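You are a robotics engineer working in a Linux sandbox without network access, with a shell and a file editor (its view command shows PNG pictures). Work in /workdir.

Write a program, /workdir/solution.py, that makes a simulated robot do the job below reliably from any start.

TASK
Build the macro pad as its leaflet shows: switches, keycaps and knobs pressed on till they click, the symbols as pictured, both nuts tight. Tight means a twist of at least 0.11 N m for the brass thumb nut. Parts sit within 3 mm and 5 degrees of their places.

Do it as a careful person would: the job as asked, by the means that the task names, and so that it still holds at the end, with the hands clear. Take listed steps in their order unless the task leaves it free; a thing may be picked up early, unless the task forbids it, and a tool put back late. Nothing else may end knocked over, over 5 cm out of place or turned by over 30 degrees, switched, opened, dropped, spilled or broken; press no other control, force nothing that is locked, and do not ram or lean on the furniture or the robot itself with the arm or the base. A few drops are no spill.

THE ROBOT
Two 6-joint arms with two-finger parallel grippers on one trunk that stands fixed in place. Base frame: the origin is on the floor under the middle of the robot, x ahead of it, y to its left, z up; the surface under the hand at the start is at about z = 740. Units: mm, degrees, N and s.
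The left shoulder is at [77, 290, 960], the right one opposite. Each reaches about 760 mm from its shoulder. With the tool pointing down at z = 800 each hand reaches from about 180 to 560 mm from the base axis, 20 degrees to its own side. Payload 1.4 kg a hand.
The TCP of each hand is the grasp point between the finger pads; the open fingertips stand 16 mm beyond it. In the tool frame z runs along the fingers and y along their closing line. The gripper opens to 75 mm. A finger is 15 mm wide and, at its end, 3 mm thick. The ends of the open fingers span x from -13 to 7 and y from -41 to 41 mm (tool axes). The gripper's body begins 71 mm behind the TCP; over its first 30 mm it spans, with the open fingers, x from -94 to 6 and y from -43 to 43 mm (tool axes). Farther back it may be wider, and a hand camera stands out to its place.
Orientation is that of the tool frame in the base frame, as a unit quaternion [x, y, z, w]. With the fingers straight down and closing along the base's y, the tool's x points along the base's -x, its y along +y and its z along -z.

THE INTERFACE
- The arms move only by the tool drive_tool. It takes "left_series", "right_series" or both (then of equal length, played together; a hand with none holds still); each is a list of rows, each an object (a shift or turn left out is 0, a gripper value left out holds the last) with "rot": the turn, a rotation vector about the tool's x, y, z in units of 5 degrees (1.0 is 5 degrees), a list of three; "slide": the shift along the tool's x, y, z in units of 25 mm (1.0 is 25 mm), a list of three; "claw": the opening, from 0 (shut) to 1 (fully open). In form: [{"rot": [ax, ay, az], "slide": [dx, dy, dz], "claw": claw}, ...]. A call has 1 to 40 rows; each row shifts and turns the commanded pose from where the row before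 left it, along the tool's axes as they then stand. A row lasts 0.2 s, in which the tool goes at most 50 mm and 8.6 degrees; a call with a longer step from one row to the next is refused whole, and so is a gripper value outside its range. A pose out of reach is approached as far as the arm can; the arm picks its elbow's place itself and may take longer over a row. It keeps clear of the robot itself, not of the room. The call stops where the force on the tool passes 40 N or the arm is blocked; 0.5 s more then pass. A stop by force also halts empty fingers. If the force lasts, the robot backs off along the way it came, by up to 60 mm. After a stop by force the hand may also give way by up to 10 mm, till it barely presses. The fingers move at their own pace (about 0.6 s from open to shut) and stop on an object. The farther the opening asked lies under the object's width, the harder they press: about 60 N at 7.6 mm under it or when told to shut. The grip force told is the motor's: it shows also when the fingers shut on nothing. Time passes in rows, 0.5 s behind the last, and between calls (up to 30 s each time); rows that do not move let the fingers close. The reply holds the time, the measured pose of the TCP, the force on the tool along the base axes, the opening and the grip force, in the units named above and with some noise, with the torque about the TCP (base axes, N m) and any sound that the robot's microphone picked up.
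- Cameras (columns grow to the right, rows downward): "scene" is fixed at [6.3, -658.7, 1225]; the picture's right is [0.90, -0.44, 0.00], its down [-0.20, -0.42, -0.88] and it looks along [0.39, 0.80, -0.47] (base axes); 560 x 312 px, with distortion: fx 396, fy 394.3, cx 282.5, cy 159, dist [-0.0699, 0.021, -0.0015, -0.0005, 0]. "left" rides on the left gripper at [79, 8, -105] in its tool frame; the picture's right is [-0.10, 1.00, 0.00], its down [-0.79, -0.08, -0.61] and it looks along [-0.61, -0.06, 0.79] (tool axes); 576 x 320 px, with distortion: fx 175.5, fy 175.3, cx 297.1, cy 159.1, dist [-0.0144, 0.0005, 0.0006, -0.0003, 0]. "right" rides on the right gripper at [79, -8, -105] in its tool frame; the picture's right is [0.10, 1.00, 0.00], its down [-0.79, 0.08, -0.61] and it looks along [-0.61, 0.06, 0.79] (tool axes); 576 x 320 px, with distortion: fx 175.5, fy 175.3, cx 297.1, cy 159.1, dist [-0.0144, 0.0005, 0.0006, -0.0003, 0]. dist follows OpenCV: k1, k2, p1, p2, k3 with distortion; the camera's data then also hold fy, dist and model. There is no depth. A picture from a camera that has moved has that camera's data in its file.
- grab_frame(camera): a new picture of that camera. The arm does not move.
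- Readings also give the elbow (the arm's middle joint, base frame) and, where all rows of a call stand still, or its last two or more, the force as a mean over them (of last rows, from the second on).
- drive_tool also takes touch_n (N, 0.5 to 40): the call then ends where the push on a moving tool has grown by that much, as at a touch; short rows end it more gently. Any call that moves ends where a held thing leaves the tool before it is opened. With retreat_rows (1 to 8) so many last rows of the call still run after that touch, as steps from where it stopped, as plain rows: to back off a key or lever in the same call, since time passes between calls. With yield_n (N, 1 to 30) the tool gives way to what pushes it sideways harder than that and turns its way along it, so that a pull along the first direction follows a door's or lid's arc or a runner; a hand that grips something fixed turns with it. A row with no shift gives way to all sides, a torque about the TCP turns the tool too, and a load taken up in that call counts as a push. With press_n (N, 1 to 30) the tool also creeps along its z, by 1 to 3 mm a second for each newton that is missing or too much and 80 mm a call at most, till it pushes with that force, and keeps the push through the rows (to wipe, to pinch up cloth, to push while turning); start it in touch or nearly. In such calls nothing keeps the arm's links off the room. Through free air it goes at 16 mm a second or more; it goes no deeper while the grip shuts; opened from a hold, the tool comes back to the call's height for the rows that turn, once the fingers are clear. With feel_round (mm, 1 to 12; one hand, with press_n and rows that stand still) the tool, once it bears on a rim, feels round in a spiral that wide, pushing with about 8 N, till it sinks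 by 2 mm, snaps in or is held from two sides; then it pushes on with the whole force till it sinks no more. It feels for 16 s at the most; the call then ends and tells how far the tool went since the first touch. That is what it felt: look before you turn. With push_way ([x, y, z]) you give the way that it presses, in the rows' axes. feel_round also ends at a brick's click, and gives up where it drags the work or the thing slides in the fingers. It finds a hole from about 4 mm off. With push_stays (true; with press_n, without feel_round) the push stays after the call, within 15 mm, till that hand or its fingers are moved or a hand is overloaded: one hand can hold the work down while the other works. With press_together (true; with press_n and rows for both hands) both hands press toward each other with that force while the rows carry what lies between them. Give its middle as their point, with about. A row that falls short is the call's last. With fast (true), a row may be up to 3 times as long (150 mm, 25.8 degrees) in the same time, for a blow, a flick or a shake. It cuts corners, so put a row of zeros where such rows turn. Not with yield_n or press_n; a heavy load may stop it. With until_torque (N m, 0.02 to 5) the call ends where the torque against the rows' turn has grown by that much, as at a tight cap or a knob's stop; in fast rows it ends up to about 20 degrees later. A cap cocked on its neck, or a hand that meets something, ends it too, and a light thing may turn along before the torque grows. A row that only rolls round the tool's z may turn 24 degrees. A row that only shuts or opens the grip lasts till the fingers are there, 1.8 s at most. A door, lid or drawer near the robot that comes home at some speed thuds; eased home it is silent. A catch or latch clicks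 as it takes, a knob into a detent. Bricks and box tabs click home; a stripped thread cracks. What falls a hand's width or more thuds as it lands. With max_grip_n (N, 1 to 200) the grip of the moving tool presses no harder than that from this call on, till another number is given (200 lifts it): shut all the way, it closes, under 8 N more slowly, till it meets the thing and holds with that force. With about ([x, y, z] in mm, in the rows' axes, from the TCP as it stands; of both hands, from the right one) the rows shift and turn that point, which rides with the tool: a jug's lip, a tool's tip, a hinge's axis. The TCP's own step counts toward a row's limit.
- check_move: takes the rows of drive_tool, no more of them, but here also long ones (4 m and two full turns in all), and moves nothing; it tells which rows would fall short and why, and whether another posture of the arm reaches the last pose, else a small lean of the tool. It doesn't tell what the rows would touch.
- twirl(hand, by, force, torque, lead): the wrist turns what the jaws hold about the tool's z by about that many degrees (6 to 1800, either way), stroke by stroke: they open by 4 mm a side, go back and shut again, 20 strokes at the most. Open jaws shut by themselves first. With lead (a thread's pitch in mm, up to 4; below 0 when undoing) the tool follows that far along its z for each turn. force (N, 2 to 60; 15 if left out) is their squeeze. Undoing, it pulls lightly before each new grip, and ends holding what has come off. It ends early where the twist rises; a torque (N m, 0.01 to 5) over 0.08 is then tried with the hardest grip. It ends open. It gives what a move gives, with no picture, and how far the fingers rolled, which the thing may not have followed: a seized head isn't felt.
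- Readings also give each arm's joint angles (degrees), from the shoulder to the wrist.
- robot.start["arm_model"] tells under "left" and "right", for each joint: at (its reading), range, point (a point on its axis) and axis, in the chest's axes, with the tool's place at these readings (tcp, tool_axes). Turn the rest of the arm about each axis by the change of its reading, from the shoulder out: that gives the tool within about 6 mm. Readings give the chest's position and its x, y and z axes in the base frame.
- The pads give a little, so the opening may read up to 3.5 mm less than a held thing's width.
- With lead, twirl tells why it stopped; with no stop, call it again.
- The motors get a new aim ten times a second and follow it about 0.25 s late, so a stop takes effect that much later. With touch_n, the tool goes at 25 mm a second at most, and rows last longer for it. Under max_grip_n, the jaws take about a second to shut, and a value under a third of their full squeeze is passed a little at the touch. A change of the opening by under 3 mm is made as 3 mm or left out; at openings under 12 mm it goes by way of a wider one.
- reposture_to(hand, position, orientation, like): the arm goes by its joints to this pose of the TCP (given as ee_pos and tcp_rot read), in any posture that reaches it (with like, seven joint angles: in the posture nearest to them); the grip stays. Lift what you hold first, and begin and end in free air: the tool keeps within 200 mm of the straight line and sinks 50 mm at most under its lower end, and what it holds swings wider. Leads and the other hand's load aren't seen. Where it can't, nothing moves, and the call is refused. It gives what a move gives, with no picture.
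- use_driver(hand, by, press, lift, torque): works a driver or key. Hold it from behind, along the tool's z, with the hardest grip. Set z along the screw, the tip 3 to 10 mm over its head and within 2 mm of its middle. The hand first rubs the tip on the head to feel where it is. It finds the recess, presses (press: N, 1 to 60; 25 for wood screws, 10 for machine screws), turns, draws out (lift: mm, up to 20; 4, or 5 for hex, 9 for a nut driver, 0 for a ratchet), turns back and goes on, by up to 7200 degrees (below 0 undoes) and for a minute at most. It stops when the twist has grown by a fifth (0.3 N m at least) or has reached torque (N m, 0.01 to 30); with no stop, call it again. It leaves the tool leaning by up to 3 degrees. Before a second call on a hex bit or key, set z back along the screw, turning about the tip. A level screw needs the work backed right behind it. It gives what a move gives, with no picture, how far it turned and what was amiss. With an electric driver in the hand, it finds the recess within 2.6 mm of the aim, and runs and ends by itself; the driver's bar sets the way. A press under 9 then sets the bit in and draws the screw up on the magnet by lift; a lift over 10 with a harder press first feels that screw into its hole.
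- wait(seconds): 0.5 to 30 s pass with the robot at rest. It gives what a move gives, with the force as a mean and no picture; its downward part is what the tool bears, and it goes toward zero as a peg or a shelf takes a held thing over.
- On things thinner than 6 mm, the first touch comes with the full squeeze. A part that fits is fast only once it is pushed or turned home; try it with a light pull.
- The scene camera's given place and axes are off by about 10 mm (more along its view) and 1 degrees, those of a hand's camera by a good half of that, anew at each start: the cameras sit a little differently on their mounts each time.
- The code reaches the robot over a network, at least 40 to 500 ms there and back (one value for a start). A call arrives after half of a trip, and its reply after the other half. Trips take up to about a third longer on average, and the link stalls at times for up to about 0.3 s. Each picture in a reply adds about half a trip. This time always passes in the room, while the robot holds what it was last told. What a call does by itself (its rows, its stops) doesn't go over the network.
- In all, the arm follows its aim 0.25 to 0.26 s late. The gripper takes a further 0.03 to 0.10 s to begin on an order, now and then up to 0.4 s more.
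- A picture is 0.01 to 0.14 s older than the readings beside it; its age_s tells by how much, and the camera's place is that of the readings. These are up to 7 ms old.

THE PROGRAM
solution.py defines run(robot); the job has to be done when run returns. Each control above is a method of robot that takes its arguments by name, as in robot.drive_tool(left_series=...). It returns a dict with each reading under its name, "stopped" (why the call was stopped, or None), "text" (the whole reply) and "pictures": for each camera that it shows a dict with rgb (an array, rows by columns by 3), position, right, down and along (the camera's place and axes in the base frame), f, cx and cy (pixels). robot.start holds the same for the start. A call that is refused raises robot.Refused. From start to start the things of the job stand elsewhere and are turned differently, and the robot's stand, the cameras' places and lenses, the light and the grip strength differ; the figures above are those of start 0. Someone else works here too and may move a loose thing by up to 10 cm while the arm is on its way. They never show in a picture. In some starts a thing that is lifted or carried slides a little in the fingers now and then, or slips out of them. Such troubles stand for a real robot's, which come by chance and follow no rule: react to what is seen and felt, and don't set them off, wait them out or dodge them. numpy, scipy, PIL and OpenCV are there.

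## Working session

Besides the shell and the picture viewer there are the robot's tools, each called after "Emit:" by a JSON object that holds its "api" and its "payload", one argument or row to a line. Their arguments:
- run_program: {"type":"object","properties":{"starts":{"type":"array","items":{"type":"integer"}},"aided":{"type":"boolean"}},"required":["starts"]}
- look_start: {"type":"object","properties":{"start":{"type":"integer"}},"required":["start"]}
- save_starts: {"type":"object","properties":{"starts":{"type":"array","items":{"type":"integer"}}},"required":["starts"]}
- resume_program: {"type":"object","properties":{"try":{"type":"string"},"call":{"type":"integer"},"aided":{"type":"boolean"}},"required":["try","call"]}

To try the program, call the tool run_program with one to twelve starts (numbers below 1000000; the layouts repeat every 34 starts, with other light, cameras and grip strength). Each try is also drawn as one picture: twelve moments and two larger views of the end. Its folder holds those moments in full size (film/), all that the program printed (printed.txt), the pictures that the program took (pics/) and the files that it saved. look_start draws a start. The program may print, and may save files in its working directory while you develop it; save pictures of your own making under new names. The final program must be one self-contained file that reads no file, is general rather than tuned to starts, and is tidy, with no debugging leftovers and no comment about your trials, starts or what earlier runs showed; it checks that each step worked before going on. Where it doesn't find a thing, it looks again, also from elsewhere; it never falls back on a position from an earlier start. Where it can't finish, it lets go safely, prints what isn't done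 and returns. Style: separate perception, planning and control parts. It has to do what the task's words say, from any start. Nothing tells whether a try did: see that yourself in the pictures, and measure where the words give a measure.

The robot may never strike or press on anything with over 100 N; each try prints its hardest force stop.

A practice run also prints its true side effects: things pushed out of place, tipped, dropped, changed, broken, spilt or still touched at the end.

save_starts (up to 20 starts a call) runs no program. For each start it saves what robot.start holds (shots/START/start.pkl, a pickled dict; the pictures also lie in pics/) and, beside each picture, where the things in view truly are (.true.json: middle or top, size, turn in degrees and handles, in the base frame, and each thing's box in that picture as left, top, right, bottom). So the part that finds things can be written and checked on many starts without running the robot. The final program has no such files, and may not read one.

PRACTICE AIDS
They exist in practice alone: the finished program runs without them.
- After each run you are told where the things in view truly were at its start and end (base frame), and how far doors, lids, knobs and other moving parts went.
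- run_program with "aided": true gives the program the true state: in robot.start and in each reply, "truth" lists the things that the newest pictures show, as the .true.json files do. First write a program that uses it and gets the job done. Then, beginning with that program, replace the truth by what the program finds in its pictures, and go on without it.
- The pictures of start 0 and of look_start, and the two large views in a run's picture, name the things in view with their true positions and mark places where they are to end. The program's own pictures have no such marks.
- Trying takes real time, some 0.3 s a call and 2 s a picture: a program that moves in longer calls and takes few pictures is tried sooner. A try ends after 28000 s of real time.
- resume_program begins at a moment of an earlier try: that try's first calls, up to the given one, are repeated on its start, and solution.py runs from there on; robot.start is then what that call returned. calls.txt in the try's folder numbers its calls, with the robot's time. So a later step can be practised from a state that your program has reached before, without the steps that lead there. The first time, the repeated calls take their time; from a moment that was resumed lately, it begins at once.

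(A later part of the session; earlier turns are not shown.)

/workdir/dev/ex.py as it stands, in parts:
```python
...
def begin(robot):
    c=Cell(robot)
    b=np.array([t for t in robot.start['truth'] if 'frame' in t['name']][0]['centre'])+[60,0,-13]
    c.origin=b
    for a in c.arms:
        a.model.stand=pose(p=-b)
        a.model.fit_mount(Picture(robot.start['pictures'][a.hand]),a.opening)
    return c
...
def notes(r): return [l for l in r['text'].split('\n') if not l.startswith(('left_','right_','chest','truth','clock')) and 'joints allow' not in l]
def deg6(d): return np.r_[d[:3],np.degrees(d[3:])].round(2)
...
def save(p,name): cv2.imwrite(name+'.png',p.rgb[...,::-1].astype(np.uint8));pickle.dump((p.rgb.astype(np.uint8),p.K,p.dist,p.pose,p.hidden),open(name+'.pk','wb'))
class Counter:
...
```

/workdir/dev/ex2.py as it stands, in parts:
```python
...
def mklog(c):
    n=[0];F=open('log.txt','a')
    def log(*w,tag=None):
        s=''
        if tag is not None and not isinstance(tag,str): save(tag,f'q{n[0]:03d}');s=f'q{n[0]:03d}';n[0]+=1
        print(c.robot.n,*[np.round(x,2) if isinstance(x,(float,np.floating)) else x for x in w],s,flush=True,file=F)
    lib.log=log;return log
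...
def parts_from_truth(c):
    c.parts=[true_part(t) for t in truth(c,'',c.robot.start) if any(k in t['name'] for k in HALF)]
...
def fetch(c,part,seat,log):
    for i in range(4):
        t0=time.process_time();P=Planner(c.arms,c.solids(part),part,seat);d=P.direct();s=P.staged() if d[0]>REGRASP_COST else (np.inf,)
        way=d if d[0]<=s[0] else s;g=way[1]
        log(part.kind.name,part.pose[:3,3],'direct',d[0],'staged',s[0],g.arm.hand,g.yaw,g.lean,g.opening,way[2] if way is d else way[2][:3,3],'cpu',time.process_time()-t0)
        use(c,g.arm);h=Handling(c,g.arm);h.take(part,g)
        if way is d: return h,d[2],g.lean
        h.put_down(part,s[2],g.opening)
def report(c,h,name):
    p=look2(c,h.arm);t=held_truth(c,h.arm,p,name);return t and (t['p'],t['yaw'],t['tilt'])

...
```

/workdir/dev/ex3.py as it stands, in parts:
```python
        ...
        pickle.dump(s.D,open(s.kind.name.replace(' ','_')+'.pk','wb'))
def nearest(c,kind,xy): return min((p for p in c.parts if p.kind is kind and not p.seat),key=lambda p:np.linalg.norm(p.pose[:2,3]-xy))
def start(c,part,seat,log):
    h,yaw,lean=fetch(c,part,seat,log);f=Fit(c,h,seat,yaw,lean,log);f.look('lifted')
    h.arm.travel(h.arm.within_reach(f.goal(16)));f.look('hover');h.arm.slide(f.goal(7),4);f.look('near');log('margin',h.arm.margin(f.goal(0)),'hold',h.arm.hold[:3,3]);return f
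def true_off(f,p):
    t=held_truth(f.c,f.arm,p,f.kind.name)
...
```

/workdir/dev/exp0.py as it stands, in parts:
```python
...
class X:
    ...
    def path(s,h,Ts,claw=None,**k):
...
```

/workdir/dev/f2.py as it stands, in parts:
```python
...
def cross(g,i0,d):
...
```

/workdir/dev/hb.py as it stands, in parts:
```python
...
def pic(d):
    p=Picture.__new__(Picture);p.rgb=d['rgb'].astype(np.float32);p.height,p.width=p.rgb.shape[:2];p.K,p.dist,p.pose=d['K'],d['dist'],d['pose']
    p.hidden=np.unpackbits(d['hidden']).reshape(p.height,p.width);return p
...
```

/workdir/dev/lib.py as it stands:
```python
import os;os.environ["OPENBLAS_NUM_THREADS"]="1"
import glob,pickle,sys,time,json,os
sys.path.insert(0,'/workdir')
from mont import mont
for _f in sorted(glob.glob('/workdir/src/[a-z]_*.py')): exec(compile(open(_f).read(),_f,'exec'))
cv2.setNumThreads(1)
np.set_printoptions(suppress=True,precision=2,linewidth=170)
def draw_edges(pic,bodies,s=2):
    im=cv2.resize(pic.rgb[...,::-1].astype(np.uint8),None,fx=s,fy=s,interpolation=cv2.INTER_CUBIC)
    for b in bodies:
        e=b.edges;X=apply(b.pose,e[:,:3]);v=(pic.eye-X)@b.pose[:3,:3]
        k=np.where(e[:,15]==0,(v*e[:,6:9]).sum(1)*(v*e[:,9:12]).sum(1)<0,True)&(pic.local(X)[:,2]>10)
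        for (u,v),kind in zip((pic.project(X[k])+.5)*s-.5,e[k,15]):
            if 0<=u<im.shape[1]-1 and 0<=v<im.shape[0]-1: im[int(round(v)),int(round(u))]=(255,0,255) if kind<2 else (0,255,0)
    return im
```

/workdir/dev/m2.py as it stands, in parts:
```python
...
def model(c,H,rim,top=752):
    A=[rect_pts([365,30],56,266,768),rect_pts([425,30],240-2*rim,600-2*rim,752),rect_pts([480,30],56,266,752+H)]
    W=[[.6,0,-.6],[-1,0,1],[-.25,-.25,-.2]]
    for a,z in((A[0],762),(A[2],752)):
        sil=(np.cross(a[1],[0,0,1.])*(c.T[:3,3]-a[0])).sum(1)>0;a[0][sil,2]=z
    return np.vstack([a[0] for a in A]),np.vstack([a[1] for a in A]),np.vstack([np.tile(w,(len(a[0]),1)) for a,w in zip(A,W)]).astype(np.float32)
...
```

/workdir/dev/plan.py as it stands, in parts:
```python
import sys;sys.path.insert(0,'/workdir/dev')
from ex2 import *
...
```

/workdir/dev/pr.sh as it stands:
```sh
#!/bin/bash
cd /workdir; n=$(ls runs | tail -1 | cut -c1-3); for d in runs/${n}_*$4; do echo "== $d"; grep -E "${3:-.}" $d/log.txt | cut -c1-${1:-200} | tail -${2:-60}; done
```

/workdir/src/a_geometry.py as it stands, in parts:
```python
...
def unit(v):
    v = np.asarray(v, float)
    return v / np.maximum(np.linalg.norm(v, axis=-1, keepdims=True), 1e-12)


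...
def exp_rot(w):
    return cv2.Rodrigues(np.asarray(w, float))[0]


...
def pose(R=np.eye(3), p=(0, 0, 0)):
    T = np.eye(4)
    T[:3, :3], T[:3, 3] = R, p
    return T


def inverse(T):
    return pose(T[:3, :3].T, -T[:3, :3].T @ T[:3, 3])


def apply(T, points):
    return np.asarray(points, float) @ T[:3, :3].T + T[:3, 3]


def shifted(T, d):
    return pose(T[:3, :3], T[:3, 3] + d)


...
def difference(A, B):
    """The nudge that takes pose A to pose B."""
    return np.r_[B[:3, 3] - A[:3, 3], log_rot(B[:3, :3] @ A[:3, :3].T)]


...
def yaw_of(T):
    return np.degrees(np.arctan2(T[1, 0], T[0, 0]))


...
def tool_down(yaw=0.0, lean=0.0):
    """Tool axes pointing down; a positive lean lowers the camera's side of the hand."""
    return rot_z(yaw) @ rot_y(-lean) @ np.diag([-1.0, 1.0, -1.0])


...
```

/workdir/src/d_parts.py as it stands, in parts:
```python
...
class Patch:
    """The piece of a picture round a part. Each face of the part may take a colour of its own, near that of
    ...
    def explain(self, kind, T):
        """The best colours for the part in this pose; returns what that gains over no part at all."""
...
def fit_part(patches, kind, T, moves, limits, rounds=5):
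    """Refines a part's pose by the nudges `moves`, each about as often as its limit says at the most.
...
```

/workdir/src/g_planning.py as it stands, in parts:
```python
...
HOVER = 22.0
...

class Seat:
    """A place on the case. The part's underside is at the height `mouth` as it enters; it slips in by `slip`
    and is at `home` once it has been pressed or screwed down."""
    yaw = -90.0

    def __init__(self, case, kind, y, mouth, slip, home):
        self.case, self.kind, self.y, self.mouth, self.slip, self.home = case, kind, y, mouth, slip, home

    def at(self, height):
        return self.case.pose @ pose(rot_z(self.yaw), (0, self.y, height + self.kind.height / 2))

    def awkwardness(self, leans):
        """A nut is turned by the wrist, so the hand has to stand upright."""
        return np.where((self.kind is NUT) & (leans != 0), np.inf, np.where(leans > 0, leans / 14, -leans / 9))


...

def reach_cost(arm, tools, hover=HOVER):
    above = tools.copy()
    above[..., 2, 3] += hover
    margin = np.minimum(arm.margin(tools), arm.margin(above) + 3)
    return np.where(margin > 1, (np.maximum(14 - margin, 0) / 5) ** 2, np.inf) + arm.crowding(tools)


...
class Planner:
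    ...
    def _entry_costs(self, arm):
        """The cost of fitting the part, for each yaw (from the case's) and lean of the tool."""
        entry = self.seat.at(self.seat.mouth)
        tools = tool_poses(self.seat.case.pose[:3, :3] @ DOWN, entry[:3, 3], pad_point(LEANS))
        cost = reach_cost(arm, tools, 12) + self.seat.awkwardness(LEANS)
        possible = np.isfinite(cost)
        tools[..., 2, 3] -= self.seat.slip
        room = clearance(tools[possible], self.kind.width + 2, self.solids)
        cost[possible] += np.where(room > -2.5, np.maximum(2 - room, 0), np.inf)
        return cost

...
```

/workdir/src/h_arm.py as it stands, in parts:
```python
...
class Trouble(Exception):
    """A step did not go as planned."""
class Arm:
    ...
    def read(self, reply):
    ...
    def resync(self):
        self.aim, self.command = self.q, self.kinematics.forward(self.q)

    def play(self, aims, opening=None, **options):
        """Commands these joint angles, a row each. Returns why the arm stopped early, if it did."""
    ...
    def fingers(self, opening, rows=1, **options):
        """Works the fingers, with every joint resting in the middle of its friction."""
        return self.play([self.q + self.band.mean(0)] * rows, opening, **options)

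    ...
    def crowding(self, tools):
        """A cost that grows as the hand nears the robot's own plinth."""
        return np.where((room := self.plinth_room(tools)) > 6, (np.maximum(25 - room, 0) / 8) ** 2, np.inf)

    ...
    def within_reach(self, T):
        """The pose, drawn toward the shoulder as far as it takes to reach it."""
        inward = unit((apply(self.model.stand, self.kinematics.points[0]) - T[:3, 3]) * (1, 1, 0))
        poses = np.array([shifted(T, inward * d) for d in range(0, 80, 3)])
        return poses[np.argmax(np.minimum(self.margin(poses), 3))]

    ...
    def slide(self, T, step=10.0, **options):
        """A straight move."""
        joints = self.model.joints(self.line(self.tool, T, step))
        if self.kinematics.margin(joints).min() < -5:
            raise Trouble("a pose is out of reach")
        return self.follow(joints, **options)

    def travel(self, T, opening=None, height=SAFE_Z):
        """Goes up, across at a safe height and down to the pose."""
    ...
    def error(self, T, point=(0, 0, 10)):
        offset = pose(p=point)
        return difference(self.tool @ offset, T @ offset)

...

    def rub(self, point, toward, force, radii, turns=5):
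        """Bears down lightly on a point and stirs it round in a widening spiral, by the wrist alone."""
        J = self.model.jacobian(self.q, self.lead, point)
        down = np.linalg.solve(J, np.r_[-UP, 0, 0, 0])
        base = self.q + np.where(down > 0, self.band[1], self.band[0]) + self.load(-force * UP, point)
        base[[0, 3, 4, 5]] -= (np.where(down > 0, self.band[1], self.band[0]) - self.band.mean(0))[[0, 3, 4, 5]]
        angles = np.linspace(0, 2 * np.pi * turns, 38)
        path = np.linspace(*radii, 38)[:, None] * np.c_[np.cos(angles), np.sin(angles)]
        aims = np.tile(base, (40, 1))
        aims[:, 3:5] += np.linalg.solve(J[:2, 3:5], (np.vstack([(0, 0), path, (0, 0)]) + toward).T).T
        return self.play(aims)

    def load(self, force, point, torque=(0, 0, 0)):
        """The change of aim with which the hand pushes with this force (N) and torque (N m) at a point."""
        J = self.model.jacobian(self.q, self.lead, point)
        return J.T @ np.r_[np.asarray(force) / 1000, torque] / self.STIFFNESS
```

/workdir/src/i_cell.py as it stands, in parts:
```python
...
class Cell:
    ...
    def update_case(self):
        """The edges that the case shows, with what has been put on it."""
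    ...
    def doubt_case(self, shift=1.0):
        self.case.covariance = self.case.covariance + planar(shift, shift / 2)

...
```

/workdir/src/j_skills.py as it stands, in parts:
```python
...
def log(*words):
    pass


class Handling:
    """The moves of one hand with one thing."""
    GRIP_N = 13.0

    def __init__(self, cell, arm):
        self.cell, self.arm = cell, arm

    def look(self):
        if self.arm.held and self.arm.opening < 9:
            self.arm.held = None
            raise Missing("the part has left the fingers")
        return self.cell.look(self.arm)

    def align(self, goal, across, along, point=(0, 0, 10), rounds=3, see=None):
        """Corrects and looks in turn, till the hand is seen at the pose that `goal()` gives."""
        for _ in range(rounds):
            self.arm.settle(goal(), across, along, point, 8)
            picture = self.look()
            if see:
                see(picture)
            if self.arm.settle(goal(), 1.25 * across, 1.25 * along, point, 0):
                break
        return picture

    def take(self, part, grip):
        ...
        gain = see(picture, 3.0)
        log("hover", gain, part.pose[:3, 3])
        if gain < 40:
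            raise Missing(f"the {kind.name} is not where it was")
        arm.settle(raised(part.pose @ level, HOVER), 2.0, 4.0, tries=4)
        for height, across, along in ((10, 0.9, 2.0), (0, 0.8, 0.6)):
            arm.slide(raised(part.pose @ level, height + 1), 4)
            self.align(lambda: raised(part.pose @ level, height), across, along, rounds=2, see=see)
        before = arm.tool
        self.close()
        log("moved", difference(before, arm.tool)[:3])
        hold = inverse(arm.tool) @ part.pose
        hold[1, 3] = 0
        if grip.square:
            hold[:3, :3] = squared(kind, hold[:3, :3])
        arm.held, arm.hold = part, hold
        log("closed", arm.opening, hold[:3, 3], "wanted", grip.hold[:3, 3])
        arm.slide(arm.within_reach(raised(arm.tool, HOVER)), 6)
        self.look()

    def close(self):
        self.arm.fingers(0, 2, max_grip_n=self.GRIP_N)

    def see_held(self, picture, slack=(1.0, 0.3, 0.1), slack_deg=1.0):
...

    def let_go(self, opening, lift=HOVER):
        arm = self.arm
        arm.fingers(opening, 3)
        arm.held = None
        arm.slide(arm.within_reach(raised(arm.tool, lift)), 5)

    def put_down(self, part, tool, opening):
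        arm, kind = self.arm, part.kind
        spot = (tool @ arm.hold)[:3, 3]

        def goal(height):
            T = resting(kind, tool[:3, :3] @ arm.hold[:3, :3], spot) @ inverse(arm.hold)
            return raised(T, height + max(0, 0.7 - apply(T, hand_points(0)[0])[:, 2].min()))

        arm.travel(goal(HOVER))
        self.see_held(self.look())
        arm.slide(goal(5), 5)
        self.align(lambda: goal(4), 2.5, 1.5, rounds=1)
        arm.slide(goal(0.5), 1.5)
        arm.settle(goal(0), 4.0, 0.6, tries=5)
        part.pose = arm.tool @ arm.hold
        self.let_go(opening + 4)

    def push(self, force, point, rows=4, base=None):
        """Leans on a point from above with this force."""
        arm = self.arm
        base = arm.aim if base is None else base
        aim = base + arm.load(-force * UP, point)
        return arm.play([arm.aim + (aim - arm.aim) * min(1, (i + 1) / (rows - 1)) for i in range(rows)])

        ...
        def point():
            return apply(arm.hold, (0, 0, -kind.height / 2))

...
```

```bash
cd /workdir; dev/pr.sh 190 70
```

```text
== runs/030_start15
0 knob [  14.  -242.     8.6] direct 0.0 staged inf right -75.0 0.0 31.89 -60.0 cpu 1.19 
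9 hover 101.9 [  13.56 -241.68    8.6 ] 
20 moved [-0.05 -0.21 -0.17] 
20 closed 21.2 [ 1.61  0.   12.99] wanted [ 1.5  0.  13. ] 
27 margin 19.49 hold [ 1.61  0.   12.99] 
29 peck [6 0] [ 5.53  0.63 -0.22] Fz 2.6 true hold [ 1.19 -0.85 13.29  0.  ]  
31 peck [4 0] [ 4.45  1.34 -0.55] Fz 5.4 true hold [ 1.41 -0.55 12.99  0.  ]  
33 peck [3 0] [ 3.66 -0.8  -1.91] Fz 5.8 true hold [ 1.2   0.23 11.62  2.  ]  
35 peck [2 0] [ 3.44 -2.16 -3.4 ] Fz 6.3 true hold [ 1.87 -0.35 10.12  4.  ]  
37 peck [1 0] [ 2.8  -2.73 -3.36] Fz 5.0 true hold [ 1.18 -0.07 10.11  4.  ]  
39 peck [0 0] [ 1.07 -4.36 -3.49] Fz 4.9 true hold [ 0.91 -0.53 10.04  4.  ]  
41 peck [-1  0] [ 0.68 -2.38 -3.52] Fz 3.6 true hold [ 0.8  -0.21  9.97  4.  ]  
43 peck [-2  0] [-1.51 -2.4  -3.52] Fz 3.7 true hold [ 0.84 -0.14  9.96  4.  ]  
45 peck [-3  0] [-1.59 -2.19 -3.64] Fz 3.3 true hold [1.42 0.27 9.86 4.  ]  
47 peck [0 3] [ 1.09  0.98 -4.05] Fz 2.5 true hold [ 1.66 -0.31  9.46  4.  ]  
49 peck [0 2] [-0.32  0.5  -5.23] Fz 1.0 true hold [ 1.05 -0.28  9.26  5.  ]  
51 peck [0 1] [-0.47  0.3  -5.3 ] Fz 1.4 true hold [ 1.2  -0.16  9.23  5.  ]  
53 peck [0 0] [-0.79 -0.08 -5.88] Fz 1.7 true hold [ 1.73 -0.62  9.68  5.  ]  
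55 peck [ 0 -1] [ 0.65 -2.54 -4.14] Fz 2.7 true hold [ 1.24 -0.3   9.44  6.  ]  
57 peck [ 0 -2] [-0.   -3.72 -4.02] Fz 3.0 true hold [ 1.31 -0.51  9.48  6.  ]  
59 peck [ 0 -3] [-0.38 -3.85 -4.2 ] Fz 5.3 true hold [ 1.32 -0.17  9.37  6.  ]  
61 peck [0 0] [ 1.61 -2.95 -4.29] Fz 3.3 true hold [ 1.33 -0.01  9.22  6.  ]  
63 peck [0 0] [ 1.47 -2.86 -4.42] Fz 2.4 true hold [1.07 0.08 9.06 6.  ]  
66 push 3 [ 59.12 -39.37  38.24] Fz [-4.8 -3.   2.4] 20.6  (array([ 58., -38.,  45.]), -27.0, 6) 
68 push 6 [ 57.59 -37.71  37.22] Fz [-1.2 -0.5  4.8] 20.6  (array([ 58., -39.,  45.]), -27.0, 6) 
70 push 9 [ 58.28 -39.02  37.1 ] Fz [ 1.4 -1.   9.5] 20.6  (array([ 59., -40.,  45.]), -27.0, 6) 
72 push 12 [ 59.21 -40.39  37.01] Fz [ 1.7 -0.4 11.3] 20.6  (array([ 59., -41.,  45.]), -28.0, 6) 
74 push 16 [ 59.86 -42.88  35.92] Fz [ 2.1 -0.8 13.9] 20.7  (array([ 60., -43.,  44.]), -28.0, 10) 
76 push 20 [ 62.29 -52.29  21.74] Fz [ 2.9 -0.1 15.1] 20.7  (array([ 62., -49.,  33.]), -20.0, 51) 
78 push 25 [ 63.61 -52.3   20.81] Fz [ 0.6 -0.6 19.9] 20.7  (array([ 62., -49.,  33.]), -21.0, 51) 
== runs/030_start22
0 switch [ 12.  206.   11.5] direct 1.0 staged inf left 44.0 0.0 24.6 -90.0 cpu 0.89 
9 hover 725.59 [ 12.64 206.53  11.5 ] 
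20 moved [ 0.32 -0.71  0.26] 
20 closed 14.9 [ 1.9   0.   12.89] wanted [ 1.5  0.  13. ] 
27 margin 25.73 hold [ 1.9   0.   12.89] 
29 peck [3 0] [ 2.07 -0.48 -0.81] Fz 3.4 true hold [ 2.12 -0.26 11.1   2.  ]  
31 peck [0 0] [ 0.24  1.13 -1.57] Fz 4.6 true hold [ 2.59 -0.44 10.39  1.  ]  
33 peck [0 0] [ 0.44  0.08 -2.3 ] Fz 1.4 true hold [ 2.51  0.35 10.52  1.  ]  
35 peck [0 0] [ 1.49 -0.19 -1.61] Fz 5.1 true hold [ 1.76  0.3  10.29  1.  ]  
37 peck [0 0] [ 0.88  0.93 -1.64] Fz 4.4 true hold [ 1.77 -0.07 10.25  1.  ]  
39 peck [-0.98 -0.84] [-1.57  1.26 -1.58] Fz 3.6 true hold [ 2.43  0.26 10.3   1.  ]  
41 peck [-0.91 -0.44] [ 0.12 -0.33 -3.23] Fz 2.4 true hold [ 1.97 -0.39  9.61  1.  ]  
44 (array([55., 63., 23.]), 1.0, 0) 
58 push 4 [56.65 62.46 31.22] Fz [-1.1 -1.   3.9] 0.0  (array([55., 63., 23.]), 0.0, 0) 
60 push 7 [55.82 62.07 30.56] Fz [-0.5  0.3  6. ] 0.0  (array([55., 63., 23.]), 0.0, 0) 
62 push 10 [55.48 62.22 29.26] Fz [-2.1  1.7  9.1] 0.0 ['heard: snap'] (array([55., 63., 22.]), 0.0, 0) 
64 green keycap [167.    8.   -5.9] direct inf staged 11.18 left -41.0 30.0 28.0 [-96.79 222.07  19.36] cpu 0.63 
66 hover 523.83 [166.28   7.67  -5.9 ] 
88 moved [ 0.37 -0.45  1.8 ] 
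88 closed 16.6 [ 5.36  0.   15.08] wanted [ 4.  0. 13.] 
97 green keycap [-97.17 227.27   6.77] direct 0.0 staged inf left -104.6 0.0 28.01 0.0 cpu 0.98 
99 hover 638.31 [-97.24 228.32   6.77] 
105 moved [-0.54 -0.6   0.15] 
105 closed 17.4 [ 1.7   0.   13.17] wanted [ 1.5  0.  13. ] 
112 margin 7.68 hold [ 1.7   0.   13.17] 
114 peck [6 0] [ 8.91 -2.8   0.54] Fz 1.0 true hold [ 0.18 -0.18 13.76  3.  ] ['heard: snap'] 
116 peck [4 0] [ 8.91 -2.59  0.78] Fz 1.5 true hold [ 0.   -0.47 14.02  2.  ] ['heard: snap'] 
118 peck [3 0] [0.52 2.36 4.33] Fz 0.3 true hold [-0.2  -0.35 14.51  5.  ] ['heard: snap'] 
120 peck [2 0] [-0.13  3.06  1.68] Fz 3.0 true hold [ 0.17 -0.14 13.88  4.  ] ['heard: snap'] 
122 peck [1 0] [-2.02  4.27  1.7 ] Fz 3.5 true hold [ 0.3  -0.21 13.88  4.  ] ['heard: snap'] 
124 peck [0 0] [-2.08  0.19 -1.89] Fz 5.3 true hold [ 0.34 -0.11 14.28  3.  ] ['heard: snap', 'heard: snap'] 
126 peck [-1  0] [-1.75  0.18 -1.94] Fz 5.2 true hold [-0.5  -0.3  14.23  2.  ] ['heard: snap', 'heard: snap'] 
128 peck [-2  0] [-2.13  0.17 -1.88] Fz 3.5 true hold [-0.43 -0.36 14.29  2.  ] ['heard: snap', 'heard: snap'] 
130 peck [-3  0] [-1.97  0.21 -1.87] Fz 4.0 true hold [-0.26 -0.49 14.32  2.  ] ['heard: snap', 'heard: snap'] 
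132 peck [0 3] [-2.12  0.2  -1.74] Fz 0.4 true hold [-0.16 -0.45 14.45  1.  ] ['heard: snap', 'heard: snap'] 
134 peck [0 2] [-2.17  0.13 -1.65] Fz 0.7 true hold [-0.19 -0.46 14.5   1.  ] ['heard: snap', 'heard: snap'] 
136 peck [0 1] [-2.2   0.13 -1.63] Fz 1.9 true hold [-0.16 -0.46 14.53  1.  ] ['heard: snap', 'heard: snap'] 
138 peck [0 0] [-2.19  0.12 -1.58] Fz 0.0 true hold [-0.08 -0.49 14.61  0.  ] ['heard: snap', 'heard: snap'] 
140 peck [ 0 -1] [-2.18  0.18 -1.58] Fz 0.7 true hold [-0.08 -0.48 14.6   0.  ] ['heard: snap', 'heard: snap'] 
142 peck [ 0 -2] [-2.21  0.14 -1.47] Fz 1.4 true hold [-0.23 -0.5  14.68  0.  ] ['heard: snap', 'heard: snap'] 
144 peck [ 0 -3] [-2.21  0.19 -1.48] Fz 0.4 true hold [ 0.02 -0.5  14.69  0.  ] ['heard: snap', 'heard: snap'] 
146 peck [0 0] [-2.1   0.12 -1.49] Fz 0.3 true hold [ 0.47 -0.46 14.74  0.  ] ['heard: snap', 'heard: snap'] 
148 peck [0 0] [-2.06  0.3  -1.47] Fz 1.1 true hold [-0.12 -0.5  14.72  0.  ] ['heard: snap', 'heard: snap'] 
151 push 3 [58.85 63.04 31.53] Fz [0.3 0.5 4.4] 16.5  (array([61., 63., 33.]), -92.0, 1) 
153 push 6 [59.8  64.62 31.7 ] Fz [ 2.5 -1.1  6.9] 16.3  (array([61., 63., 33.]), -92.0, 0) 
155 push 9 [58.46 63.11 31.2 ] Fz [0.3 0.7 7.3] 16.3  (array([61., 63., 33.]), -92.0, 0) 
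157 push 12 [59.42 63.35 31.35] Fz [ 0.8 -0.4 10.5] 16.5  (array([61., 63., 33.]), -92.0, 0) 
159 push 16 [59.41 64.41 30.81] Fz [-2.3  0.5 13.7] 16.5  (array([61., 63., 33.]), -92.0, 0) 
161 push 20 [59.38 63.4  30.92] Fz [ 0.  -0.2 18.1] 16.5  (array([61., 63., 33.]), -92.0, 0) 
163 push 25 [58.94 62.92 30.66] Fz [-3.2  0.7 22.5] 16.5  (array([61., 63., 33.]), -92.0, 0) 
== runs/030_start29
0 nut [160.  215.   -4.9] direct 0.0 staged inf left -120.0 0.0 26.97 -135.0 cpu 0.94 
9 hover 570.42 [159.56 215.99  -4.9 ] 
23 moved [ 0.87 -1.07  0.83] 
23 closed 16.8 [ 1.18  0.   13.28] wanted [ 1.5  0.  13. ] 
30 margin 17.23 hold [ 1.18  0.   13.28] 
32 peck [6 0] [ 5.9   0.23 -2.29] Fz 3.3 true hold [-0.    0.55 14.    1.  ]  
34 peck [4 0] [ 4.68  0.47 -2.43] Fz 4.0 true hold [-0.69  0.14 13.82  1.  ]  
36 peck [3 0] [ 1.44  1.34 -6.12] Fz 3.2 true hold [-0.48  0.21 13.18  0.  ]  
38 peck [2 0] [ 1.49  1.45 -6.07] Fz 5.2 true hold [-0.34  0.26 13.21  0.  ]  
40 peck [1 0] [ 1.32  1.04 -6.02] Fz 2.7 true hold [-0.59 -0.49 13.22  0.  ]  
42 peck [0 0] [-0.03 -0.97 -2.47] Fz 5.4 true hold [-0.28 -0.24 13.81  0.  ]  
44 peck [-1  0] [-1.2   0.42 -2.5 ] Fz 5.9 true hold [-0.6   0.15 13.78  1.  ]  
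46 peck [-2  0] [-2.33 -0.16 -2.58] Fz 5.5 true hold [-0.71  0.49 13.66  1.  ]  
48 peck [-3  0] [-3.59  0.68 -2.62] Fz 4.3 true hold [-0.43  0.59 13.63  1.  ]  
50 peck [0 3] [ 1.3   1.62 -5.08] Fz 1.7 true hold [-1.01 -0.02 13.11  0.  ]  
52 peck [0 2] [ 1.36  1.38 -6.36] Fz 3.1 true hold [-0.75 -0.16 12.83  0.  ]  
54 peck [0 1] [ 1.2   1.11 -6.36] Fz 1.7 true hold [-0.63 -0.36 12.89  0.  ]  
56 peck [0 0] [ 1.17  1.14 -4.56] Fz 0.9 true hold [-0.44 -0.21 12.63  1.  ]  
58 peck [ 0 -1] [-0.77  0.44 -2.78] Fz 4.4 true hold [-0.73 -0.17 13.46  1.  ]  
60 peck [ 0 -2] [-0.04 -0.94 -2.81] Fz 4.7 true hold [-0.29 -0.23 13.4   1.  ]  
62 peck [ 0 -3] [ 0.47 -2.5  -2.86] Fz 5.0 true hold [-0.22  0.46 13.38  1.  ]  
64 peck [0 0] [-0.27 -0.78 -2.74] Fz 3.9 true hold [-0.27  0.1  13.42  1.  ]  
66 peck [0 0] [-0.01 -1.18 -2.83] Fz 4.3 true hold [-0.83  0.28 13.32  1.  ]  
68 ['fingers rolled: 0.0', 'strokes: 0', 'stopped: the grip shut on nothing'] [ -0.39  -0.84  -4.66   0.91   0.15 -17.51] (array([ 46., 111.,  28.]), 127.0, 90) 
== runs/030_start4
0 switch [ 58. 178.   8.] direct 3.27 staged inf left -12.0 20.0 24.6 -90.0 cpu 1.14 
9 hover 556.03 [ 58.61 178.03   7.99] 
23 moved [ 1.35 -0.33  0.66] 
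23 closed 15.1 [ 6.28  0.   12.6 ] wanted [ 4.  0. 13.] 
30 margin 18.0 hold [ 6.28  0.   12.6 ] 
32 peck [3 0] [ 3.33 -1.57 -0.47] Fz 3.3 true hold [ 3.79 -0.63 11.97  2.  ]  
34 peck [0 0] [ 0.22  0.61 -1.46] Fz 4.4 true hold [ 3.25 -0.61 11.07  1.  ]  
36 peck [0 0] [ 0.24  0.54 -1.64] Fz 3.9 true hold [ 3.24 -0.64 10.88  2.  ]  
38 peck [0 0] [ 0.32  0.38 -1.85] Fz 5.0 true hold [ 3.24 -0.67 10.64  2.  ]  
40 peck [0 0] [-0.18  0.9  -1.88] Fz 3.7 true hold [ 3.72 -0.17 10.41  2.  ]  
42 peck [-0.46 -0.12] [-0.64  0.95 -2.05] Fz 3.6 true hold [ 3.57 -0.82 10.31  2.  ]  
44 peck [1.16 0.46] [ 0.85  0.4  -2.15] Fz 2.8 true hold [ 3.13 -0.15 10.44  2.  ]  
46 peck [-1.15 -0.  ] [-1.05  0.28 -1.92] Fz 2.7 true hold [ 3.28 -0.32 10.58  2.  ]  
48 peck [-0.44  0.1 ] [-0.69  0.14 -2.  ] Fz 2.0 true hold [ 3.42 -0.63 10.46  2.  ]  
50 peck [-1.13  0.17] [-2.01  0.71 -1.98] Fz 4.2 true hold [ 3.02 -0.32 10.66  2.  ]  
52 peck [0.16 1.1 ] [-0.19  0.28 -2.41] Fz 2.6 true hold [ 3.25 -0.22 10.1   2.  ]  
54 peck [0.22 0.36] [ 0.2   0.46 -1.6 ] Fz 1.2 true hold [ 2.93 -0.53 10.01  2.  ]  
56 peck [-1.05  1.58] [-3.68  2.62 -2.27] Fz 3.3 true hold [ 3.06 -0.75 10.32  1.  ]  
58 peck [-1.34  0.77] [-2.67  1.85 -2.45] Fz 1.4 true hold [ 3.67 -0.72  9.96  1.  ]  
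60 peck [-0.23 -0.62] [-0.33  0.32 -1.31] Fz 2.2 true hold [ 3.23 -0.01 10.23  1.  ]  
62 peck [-0.46 -0.47] [-0.98  0.06 -2.44] Fz 2.7 true hold [ 3.4  -0.4  10.05  1.  ]  
64 peck [ 0.27 -0.08] [-0.5  -0.06 -2.49] Fz 1.4 true hold [ 3.49 -0.82  9.93  1.  ]  
67 (array([55., 64., 25.]), -90.0, 25) 
81 push 4 [56.94 57.5  33.57] Fz [ 5.9 -2.9  4.3] 0.0  (array([55., 64., 25.]), -90.0, 25) 
83 push 7 [55.48 57.78 32.35] Fz [-5.1  2.7  5.2] 0.0  (array([55., 64., 25.]), -90.0, 25) 
85 push 10 [55.83 57.03 32.79] Fz [ 5.2 -2.4 12.1] 0.0  (array([55., 64., 25.]), -90.0, 24) 
87 push 13 [54.99 57.37 32.06] Fz [-1.3  1.7 11.9] 0.0  (array([55., 64., 25.]), -90.0, 24) 
89 push 16 [55.1  56.89 32.49] Fz [ 5.3 -2.2 15.8] 0.0  (array([55., 65., 25.]), -90.0, 24) 
91 green keycap [ -17.  -199.     6.1] direct 2.39 staged inf right -21.0 30.0 28.0 0.0 cpu 1.13 
100 hover 836.73 [ -16.   -198.82    6.1 ] 
116 moved [-0.78 -0.2  -0.08] 
116 closed 17.3 [ 3.36  0.   13.53] wanted [ 4.  0. 13.] 
123 margin 6.31 hold [ 3.36  0.   13.53] 
125 peck [6 0] [ 8.01 -0.26  1.57] Fz 1.0 true hold [ 3.53  0.14 12.05  4.  ]  
127 peck [4 0] [ 2.82 -1.92  1.3 ] Fz 1.0 true hold [ 3.86 -0.33 12.76  4.  ]  
129 peck [3 0] [5.6  2.27 4.69] Fz 0.7 true hold [ 4.15 -0.41 11.87  4.  ]  
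131 peck [2 0] [2.68 0.36 1.18] Fz 4.7 true hold [ 3.72 -0.61 12.7   4.  ]  
133 peck [1 0] [0.45 0.6  1.11] Fz 4.1 true hold [ 4.35  0.22 12.28  4.  ]  
135 peck [0 0] [-0.76 -1.06  0.82] Fz 4.2 true hold [ 4.06 -0.19 12.12  5.  ]  
137 peck [-1  0] [-4.05 -3.06  0.81] Fz 5.7 true hold [ 3.91 -0.29 12.22  5.  ]  
139 peck [-2  0] [-0.75  0.8   0.43] Fz 5.1 true hold [ 3.87 -0.01 11.83  6.  ]  
141 peck [-3  0] [-3.93 -1.9   0.5 ] Fz 3.2 true hold [ 3.78 -0.37 11.98  6.  ]  
143 peck [0 3] [1.02 3.96 0.78] Fz 1.3 true hold [ 3.3  -0.15 11.43  7.  ]  
145 peck [0 2] [-0.17  2.99 -0.41] Fz 1.8 true hold [ 3.09 -0.14 11.34  7.  ]  
147 peck [0 1] [-0.37  1.67 -0.22] Fz 1.3 true hold [ 3.86  0.1  11.13  7.  ]  
149 peck [0 0] [-0.66  2.65 -0.92] Fz 4.5 true hold [ 3.75  0.19 11.6   7.  ]  
151 peck [ 0 -1] [-1.19  0.83 -0.14] Fz 3.6 true hold [ 3.21 -0.01 11.66  7.  ]  
153 peck [ 0 -2] [-1.95 -1.41  0.3 ] Fz 2.9 true hold [ 3.64  0.18 11.9   6.  ]  
155 peck [ 0 -3] [-0.32 -2.62  0.08] Fz 4.7 true hold [ 3.25 -0.59 11.86  7.  ]  
157 peck [0 0] [ 1.65 -0.99  0.19] Fz 5.3 true hold [ 4.03 -0.24 11.57  7.  ]  
159 peck [0 0] [-0.35  0.03  0.13] Fz 5.7 true hold [ 4.01 -0.28 11.51  6.  ]  
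162 push 3 [57.51 61.38 35.19] Fz [-7.4 -6.2  1.9] 17.0  (array([53., 61., 38.]), -89.0, 6) 
164 push 6 [56.74 61.3  34.88] Fz [-5.3 -4.4  4.9] 17.0  (array([53., 61., 38.]), -89.0, 6) 
166 push 9 [56.48 60.58 34.56] Fz [ 2.7  1.  10.5] 17.0  (array([53., 61., 38.]), -89.0, 6) 
168 push 12 [55.93 61.32 34.45] Fz [-3.2 -1.9 11.8] 17.0  (array([53., 61., 38.]), -89.0, 6) 
170 push 16 [55.9  59.52 34.01] Fz [-1.6 -2.4 15.4] 17.0  (array([53., 61., 38.]), -89.0, 6) 
172 push 20 [55.75 60.08 33.91] Fz [-0.1 -0.3 19.6] 17.0  (array([53., 60., 38.]), -89.0, 6) 
174 push 25 [53.99 59.55 31.55] Fz [ 0.3 -1.  23.9] 17.0  (array([53., 60., 38.]), -89.0, 6) 
```

```bash
cd /workdir; cat > dev/hb2.py <<'E'
from hb import *
def fit(p,d,k,slack,H):
    tool=p.pose@inverse(d['mount']);T=tool@H;across=tool[:3,1];sight=unit(T[:3,3]-p.eye);way=unit(np.cross(across,sight))
    patch=Patch(p,T[:3,3],19);steps=np.arange(-4,4.1,.8)
    g=[patch.explain(k,shifted(T,s*way))[0] for s in steps];T=shifted(T,steps[np.argmax(g)]*way)
    moves=np.array([np.r_[.4*way,0,0,0],np.r_[.4*across,0,0,0],np.r_[.4*sight,0,0,0],np.r_[0,0,0,np.radians(2.5)*across]])
    g,U=fit_part([patch],k,T,moves,np.array(slack)/[.4,.4,.4,2.5],5);return g,U,way,across,deg6(difference(T,U))[3:]@across
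for f in sys.argv[1:]:
    D=pickle.load(open(f,'rb'))
    for name in sorted({d['kind'] for d in D}):
      k=[k for k in KINDS if k.name==name][0];out=''
      for slack in ((1.5,.5,.3,.3),(1.5,.5,1,2.)):
        rows=[]
        for d in [d for d in D if d['kind']==name and d['tag'] not in ('before',) and d['hold'] is not None][:20]:
            p=pic(d);tool=p.pose@inverse(d['mount']);T=tool@d['hold']
            L=[t for t in d['truth'] if k.name in t['name']]
            t=min(L,key=lambda t:np.linalg.norm(t['p']-T[:3,3])) if L else None
            if t is None or np.linalg.norm(t['p']-T[:3,3])>8: continue
            g,U,way,across,tilt=fit(p,d,k,slack,d['hold']);e=U[:3,3]-t['p'];rows.append((e@way,e@across,tilt,g,(t['p']-tool[:3,3])@across))
        rows=np.array(rows);out+=f' | {rows.mean(0)[:4]} sd {rows.std(0)[:3]} min {rows[:,3].min():.0f}'
      print(f[8:20],name[:6],len(rows),out,'true y',rows[:,4].mean().round(2))
E
cd dev; time python3 hb2.py ../runs/027_start*/switch.pk ../runs/030_start*/held.pk
```

```text
027_start22/ switch 20  | [  0.27   0.1    0.09 484.91] sd [0.32 0.33 0.2 ] min 398 | [  0.32   0.07   0.81 490.86] sd [0.35 0.37 1.44] min 401 true y -0.22
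027_start29/ switch 20  | [  0.24   0.45   0.13 375.63] sd [0.26 0.32 0.33] min 305 | [  0.4    0.37   2.36 400.73] sd [0.38 0.33 4.65] min 317 true y -0.44
027_start4/s switch 20  | [  0.21   0.41   0.21 226.15] sd [0.29 0.35 0.12] min 170 | [  0.61   0.5    4.35 245.79] sd [0.38 0.39 1.72] min 194 true y -0.5
030_start15/ knob 20  | [-0.22  0.25  0.24 66.49] sd [1.18 0.42 0.33] min -33 | [ -0.01   0.4    1.67 120.42] sd [0.66 0.5  4.21] min -33 true y -0.28
030_start22/ green  20  | [ -0.59   0.67   0.42 211.22] sd [0.34 0.29 0.21] min 110 | [  0.02   0.46   7.31 270.22] sd [0.29 0.29 1.56] min 180 true y -0.34
030_start29/ nut 20  | [  0.33  -0.2    0.52 341.02] sd [0.35 0.39 0.08] min 282 | [  0.61  -0.11   4.22 384.86] sd [0.33 0.43 0.72] min 332 true y 0.14
030_start4/h green  20  | [ -0.56   0.12  -0.01 368.75] sd [0.43 0.31 0.27] min 128 | [ -0.67  -0.01  -2.39 384.84] sd [0.49 0.34 3.46] min 130 true y -0.18
real	0m31.393s
user	0m31.027s
sys	0m0.173s
```

```bash
cd /workdir; python3 - <<'E'
s=open('src/h_arm.py').read()
a=s.index("    def rub(self");b=s.index("    def load(self")
s=s[:a]+s[b:]
open('src/h_arm.py','w').write(s)

s=open('src/g_planning.py').read()
a=s.index("class Seat:");b=s.index("    def at(self, height)")
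s=s[:a]+'''class Seat:
    """A place on the case. The part's underside is at the height `mouth` as it enters; it slips in by `slip`
    and is at `home` once it has been pressed or screwed down. As far as `beside` off, it rests on the rim."""
    SIZES = {"switch": (0.0, 4.0, -5.0, 3.5), "keycap": (11.0, 3.0, 8.0, 3.8),
             "nut": (15.3, 3.7, 6.0, 4.0), "knob": (18.0, 4.0, 7.0, 6.0)}
    yaw = -90.0

    def __init__(self, case, kind, y):
        self.case, self.kind, self.y = case, kind, y
        self.mouth, self.slip, self.home, self.beside = self.SIZES[kind.family]

'''+s[b:]
s=s.replace('''def reach_cost(arm, tools, hover=HOVER):
    above = tools.copy()
    above[..., 2, 3] += hover
    margin = np.minimum(arm.margin(tools), arm.margin(above) + 3)
    return np.where(margin > 1, (np.maximum(14 - margin, 0) / 5) ** 2, np.inf) + arm.crowding(tools)
''','''def reach_cost(arm, tools, hover=HOVER, ease=16.0):
    """A stretched arm is unsteady: the cost grows as the joints' margin falls under `ease`."""
    above = tools.copy()
    above[..., 2, 3] += hover
    margin = np.minimum(arm.margin(tools), arm.margin(above) + 3)
    return np.where(margin > 1, (np.maximum(ease - margin, 0) / 5) ** 2, np.inf) + arm.crowding(tools)
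''')
s=s.replace("reach_cost(arm, tools, 12) +","reach_cost(arm, tools, 12, 23) +")
open('src/g_planning.py','w').write(s)

s=open('src/j_skills.py').read()
a=s.index("    def close(self)");b=s.index("    def let_go(self")
s=s[:a]+'''    def see_held(self, picture, reach=4.0, level=False):
        """How the picture shifts the held part in the hand: across the line of sight, or on the level."""
        arm, kind = self.arm, self.arm.held.kind
        tool = picture.pose @ inverse(arm.model.mount)
        T, across = tool @ arm.hold, tool[:3, 1]
        way = unit(np.cross(across, UP if level else T[:3, 3] - picture.eye))
        patch = Patch(picture, T[:3, 3], 19)
        steps = np.linspace(-reach, reach, 2 * int(reach / 0.8) + 1)
        best = max(steps, key=lambda step: patch.explain(kind, shifted(T, step * way))[0] - step ** 2)
        moves = np.c_[0.4 * np.array([way, across]), np.zeros((2, 3))]
        gain, seen = fit_part([patch], kind, shifted(T, best * way), moves, np.array([4.0, 1.2]))
        shift = (seen[:3, 3] - T[:3, 3]) @ way
        log("   held", gain, shift)
        return shift * way @ tool[:3, :3] * (gain > 60)

'''+s[b:]
s=s.replace('''        before = arm.tool
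        self.close()
        log("moved", difference(before, arm.tool)[:3])
''','''        arm.fingers(0, 2, max_grip_n=self.GRIP_N)
''')
s=s.replace("GRIP_N = 13.0","GRIP_N = 35.0")
s=s.replace('''        self.look()

    def see_held''','''        arm.hold = shifted(arm.hold, self.see_held(self.look()))

    def see_held''')
s=s.replace("        self.see_held(self.look())\n        arm.slide(goal(5), 5)","        arm.hold = shifted(arm.hold, self.see_held(self.look()))\n        arm.slide(goal(5), 5)")
a=s.index("    def push(self")
s=s[:a]+'''    def push(self, force, point):
        """Leans on a point of the hand from above with this force, and eases off. Tells whether that clicked."""
        arm = self.arm
        rest, heard = arm.q + arm.band.mean(0), len(arm.heard)
        load = arm.load(-force * UP, apply(arm.tool, point))
        arm.play([rest + share * load for share in (0.25, 0.5, 0.75, 1, 1, 1, 1, 0.6, 0.2)])
        return len(arm.heard) > heard


class Fitting(Handling):
    """Brings a held part into its seat."""
    SEARCH = [(0, 0)] * 4 + [0.4 * np.sqrt(i) * np.array([np.cos(2.4 * i), np.sin(2.4 * i)]) for i in range(2, 30)]
    SUNK = 2.0

    def __init__(self, cell, arm, seat, yaw, lean):
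        super().__init__(cell, arm)
        self.seat, self.kind, self.yaw, self.lean = seat, seat.kind, yaw, lean
        self.trim, self.pecks = np.zeros(6), 0

    @property
    def foot(self):
        return apply(self.arm.hold, (0, 0, -self.kind.height / 2))

    def goal(self, height, aside=(0, 0)):
        R = self.cell.case.pose[:3, :3] @ tool_down(self.yaw, self.lean)
        R = exp_rot(np.cross(R @ self.arm.hold[:3, 2], UP)) @ R
        return pose(R, self.seat.at(self.seat.mouth + height)[:3, 3] + (*aside, 0) - R @ self.arm.hold[:3, 3])

    def peck(self, goal, point, depth=5.0):
        """One touch at the pose that `goal()` gives. Returns the picture after it and the miss of the point."""
        arm = self.arm
        arm.peck(goal(), self.trim, max(5.0, 3 - arm.error(goal(), point)[2]), depth)
        self.cell.doubt_case(0.3)
        picture = self.look()
        miss = arm.error(goal())
        miss[:3] = arm.error(goal(), point)[:3] * (1, 1, 0) - np.cross(miss[3:], arm.tool[:3, :3] @ point) * (1, 1, 0)
        self.trim += miss * max(0.35, 1 / (1 + 0.7 * self.pecks))
        self.pecks += 1
        return picture, -arm.error(goal(), point)[:3]

    def enter(self):
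        """Touches the rim to learn its height, then touches down again and again till the part sinks in."""
        arm = self.arm
        arm.travel(arm.within_reach(self.goal(16)))
        arm.hold = shifted(arm.hold, self.see_held(self.look()))
        arm.slide(self.goal(10), 4)
        self.align(lambda: self.goal(9), 1.2, 2.0, self.foot, 1)
        heights, heard = [], len(arm.heard)
        for aside in [(-self.seat.beside, 0)] + self.SEARCH:
            picture, miss = self.peck(lambda: self.goal(0, aside), self.foot)
            log("peck", np.array(aside), miss, arm.force[2], arm.hold[:3, 3], arm.heard[heard:], tag=picture)
            if heights and (miss[2] < -self.SUNK or len(arm.heard) > heard):
                return len(arm.heard) > heard
            if miss[2] < 3.5:
                heights.append(miss[2])
                rim = np.quantile(heights[-3:], 0.5, method="lower")
                heights = [height - rim for height in heights]
                arm.hold = shifted(arm.hold, -rim * arm.tool[2, :3])
                arm.hold = shifted(arm.hold, self.see_held(picture, 2.4, True) * max(0.4, 1 / len(heights)))
        raise Trouble(f"the {self.kind.name} does not go in")

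    def press_from_above(self, height, forces):
        """Presses on the part's top with the shut fingers till it clicks."""
        arm = self.arm
        tip = np.array([1.5 + 5.5 * np.sign(self.lean), 0, FINGER_TIP])

        def goal():
            R = self.cell.case.pose[:3, :3] @ tool_down(self.yaw, self.lean)
            return pose(R, apply(self.cell.case.pose, (0, self.seat.y, height)) - R @ tip)

        arm.fingers(0, 1, max_grip_n=15)
        for _ in range(6):
            _, miss = self.peck(goal, tip, 3.0)
            log("top", miss)
            if np.linalg.norm(miss[:2]) < 1.6:
                for force in forces:
                    if self.push(force, tip):
                        log("click", force)
                        return True
                break
        return False
'''
open('src/j_skills.py','w').write(s)
s=open('dev/ex2.py').read()
s=s.replace("s='';","s='';").replace("if tag is not None and not isinstance(tag,str): save(tag,f'q{n[0]:03d}');s=f'q{n[0]:03d}';n[0]+=1","if tag is not None and not isinstance(tag,str): save(tag,f'q{n[0]:03d}');s=f'q{n[0]:03d}';n[0]+=1")
s+='''
def nearest(c,kind,xy): return min((p for p in c.parts if p.kind is kind and not p.seat),key=lambda p:np.linalg.norm(p.pose[:2,3]-xy))
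def fitting(c,part,seat,log):
    h,yaw,lean=fetch(c,part,seat,log);f=Fitting(c,h.arm,seat,yaw,lean);log('margin',h.arm.margin(f.goal(0)));return f
'''
open('dev/ex2.py','w').write(s)
E
cat > solution.py <<'E'
import sys; sys.path.insert(0,'/workdir/dev')
from ex2 import *
@guarded
def run(robot):
    robot=Counter(robot);c=begin(robot);log=mklog(c);parts_from_truth(c)
    def done(part,seat): part.seat=seat;c.update_case()
    def nut():
        seat=Seat(c.case,NUT,STUDS_Y[0]);part=nearest(c,NUT,(0,150));f=fitting(c,part,seat,log);f.enter();a=f.arm;log(report(c,f,'nut'))
        for i in range(5):
            r=robot.twirl(hand=a.hand,by=720,force=15,torque=.13,lead=.8);a.read(r);a.resync();a.held=None;c.doubt_case(2);log(notes(r),report(c,f,'nut'),apply(a.tool,(1.5,0,16)),c.case.pose[:2,3],yaw_of(c.case.pose),a.opening)
            if 'stopped' in r['text']: break
        f.let_go(30,40);done(part,seat)
    def knob():
        seat=Seat(c.case,KNOB,SHAFTS_Y[0]);part=nearest(c,KNOB,(0,-150));f=fitting(c,part,seat,log);ok=f.enter();log(report(c,f,'knob'))
        for F in (6,10,14,18,24,30):
            if ok: break
            ok=f.push(F,f.foot);log('push',F,ok,report(c,f,'knob'),f.arm.error(f.goal(0),f.foot)[:3])
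        f.let_go(28,40);done(part,seat)
    def switch(i):
        seat=Seat(c.case,SWITCH,SOCKETS_Y[i]);part=nearest(c,SWITCH,(0,150));f=fitting(c,part,seat,log);ok=f.enter()
        f.let_go(21,18);log(ok or f.press_from_above(12,(12,18)),report(c,f,'switch'));done(part,seat)
    def cap(i):
        k=KEYCAPS[i];seat=Seat(c.case,k,SOCKETS_Y[i]);part=nearest(c,k,(0,0));f=fitting(c,part,seat,log);ok=f.enter()
        for F in (6,10,14):
            if ok: break
            ok=f.push(F,f.foot);log('push',F,ok)
        f.let_go(24,30);log(report(c,f,k.name));done(part,seat)
    for job in (lambda:switch(1),lambda:switch(2),lambda:cap(2),lambda:cap(1),knob,nut):
        try: job()
        except Trouble as e:
            log('TROUBLE',e)
            for a in c.arms:
                if a.held: Handling(c,a).let_go(30,40)
E
```

```text
(no output)
```

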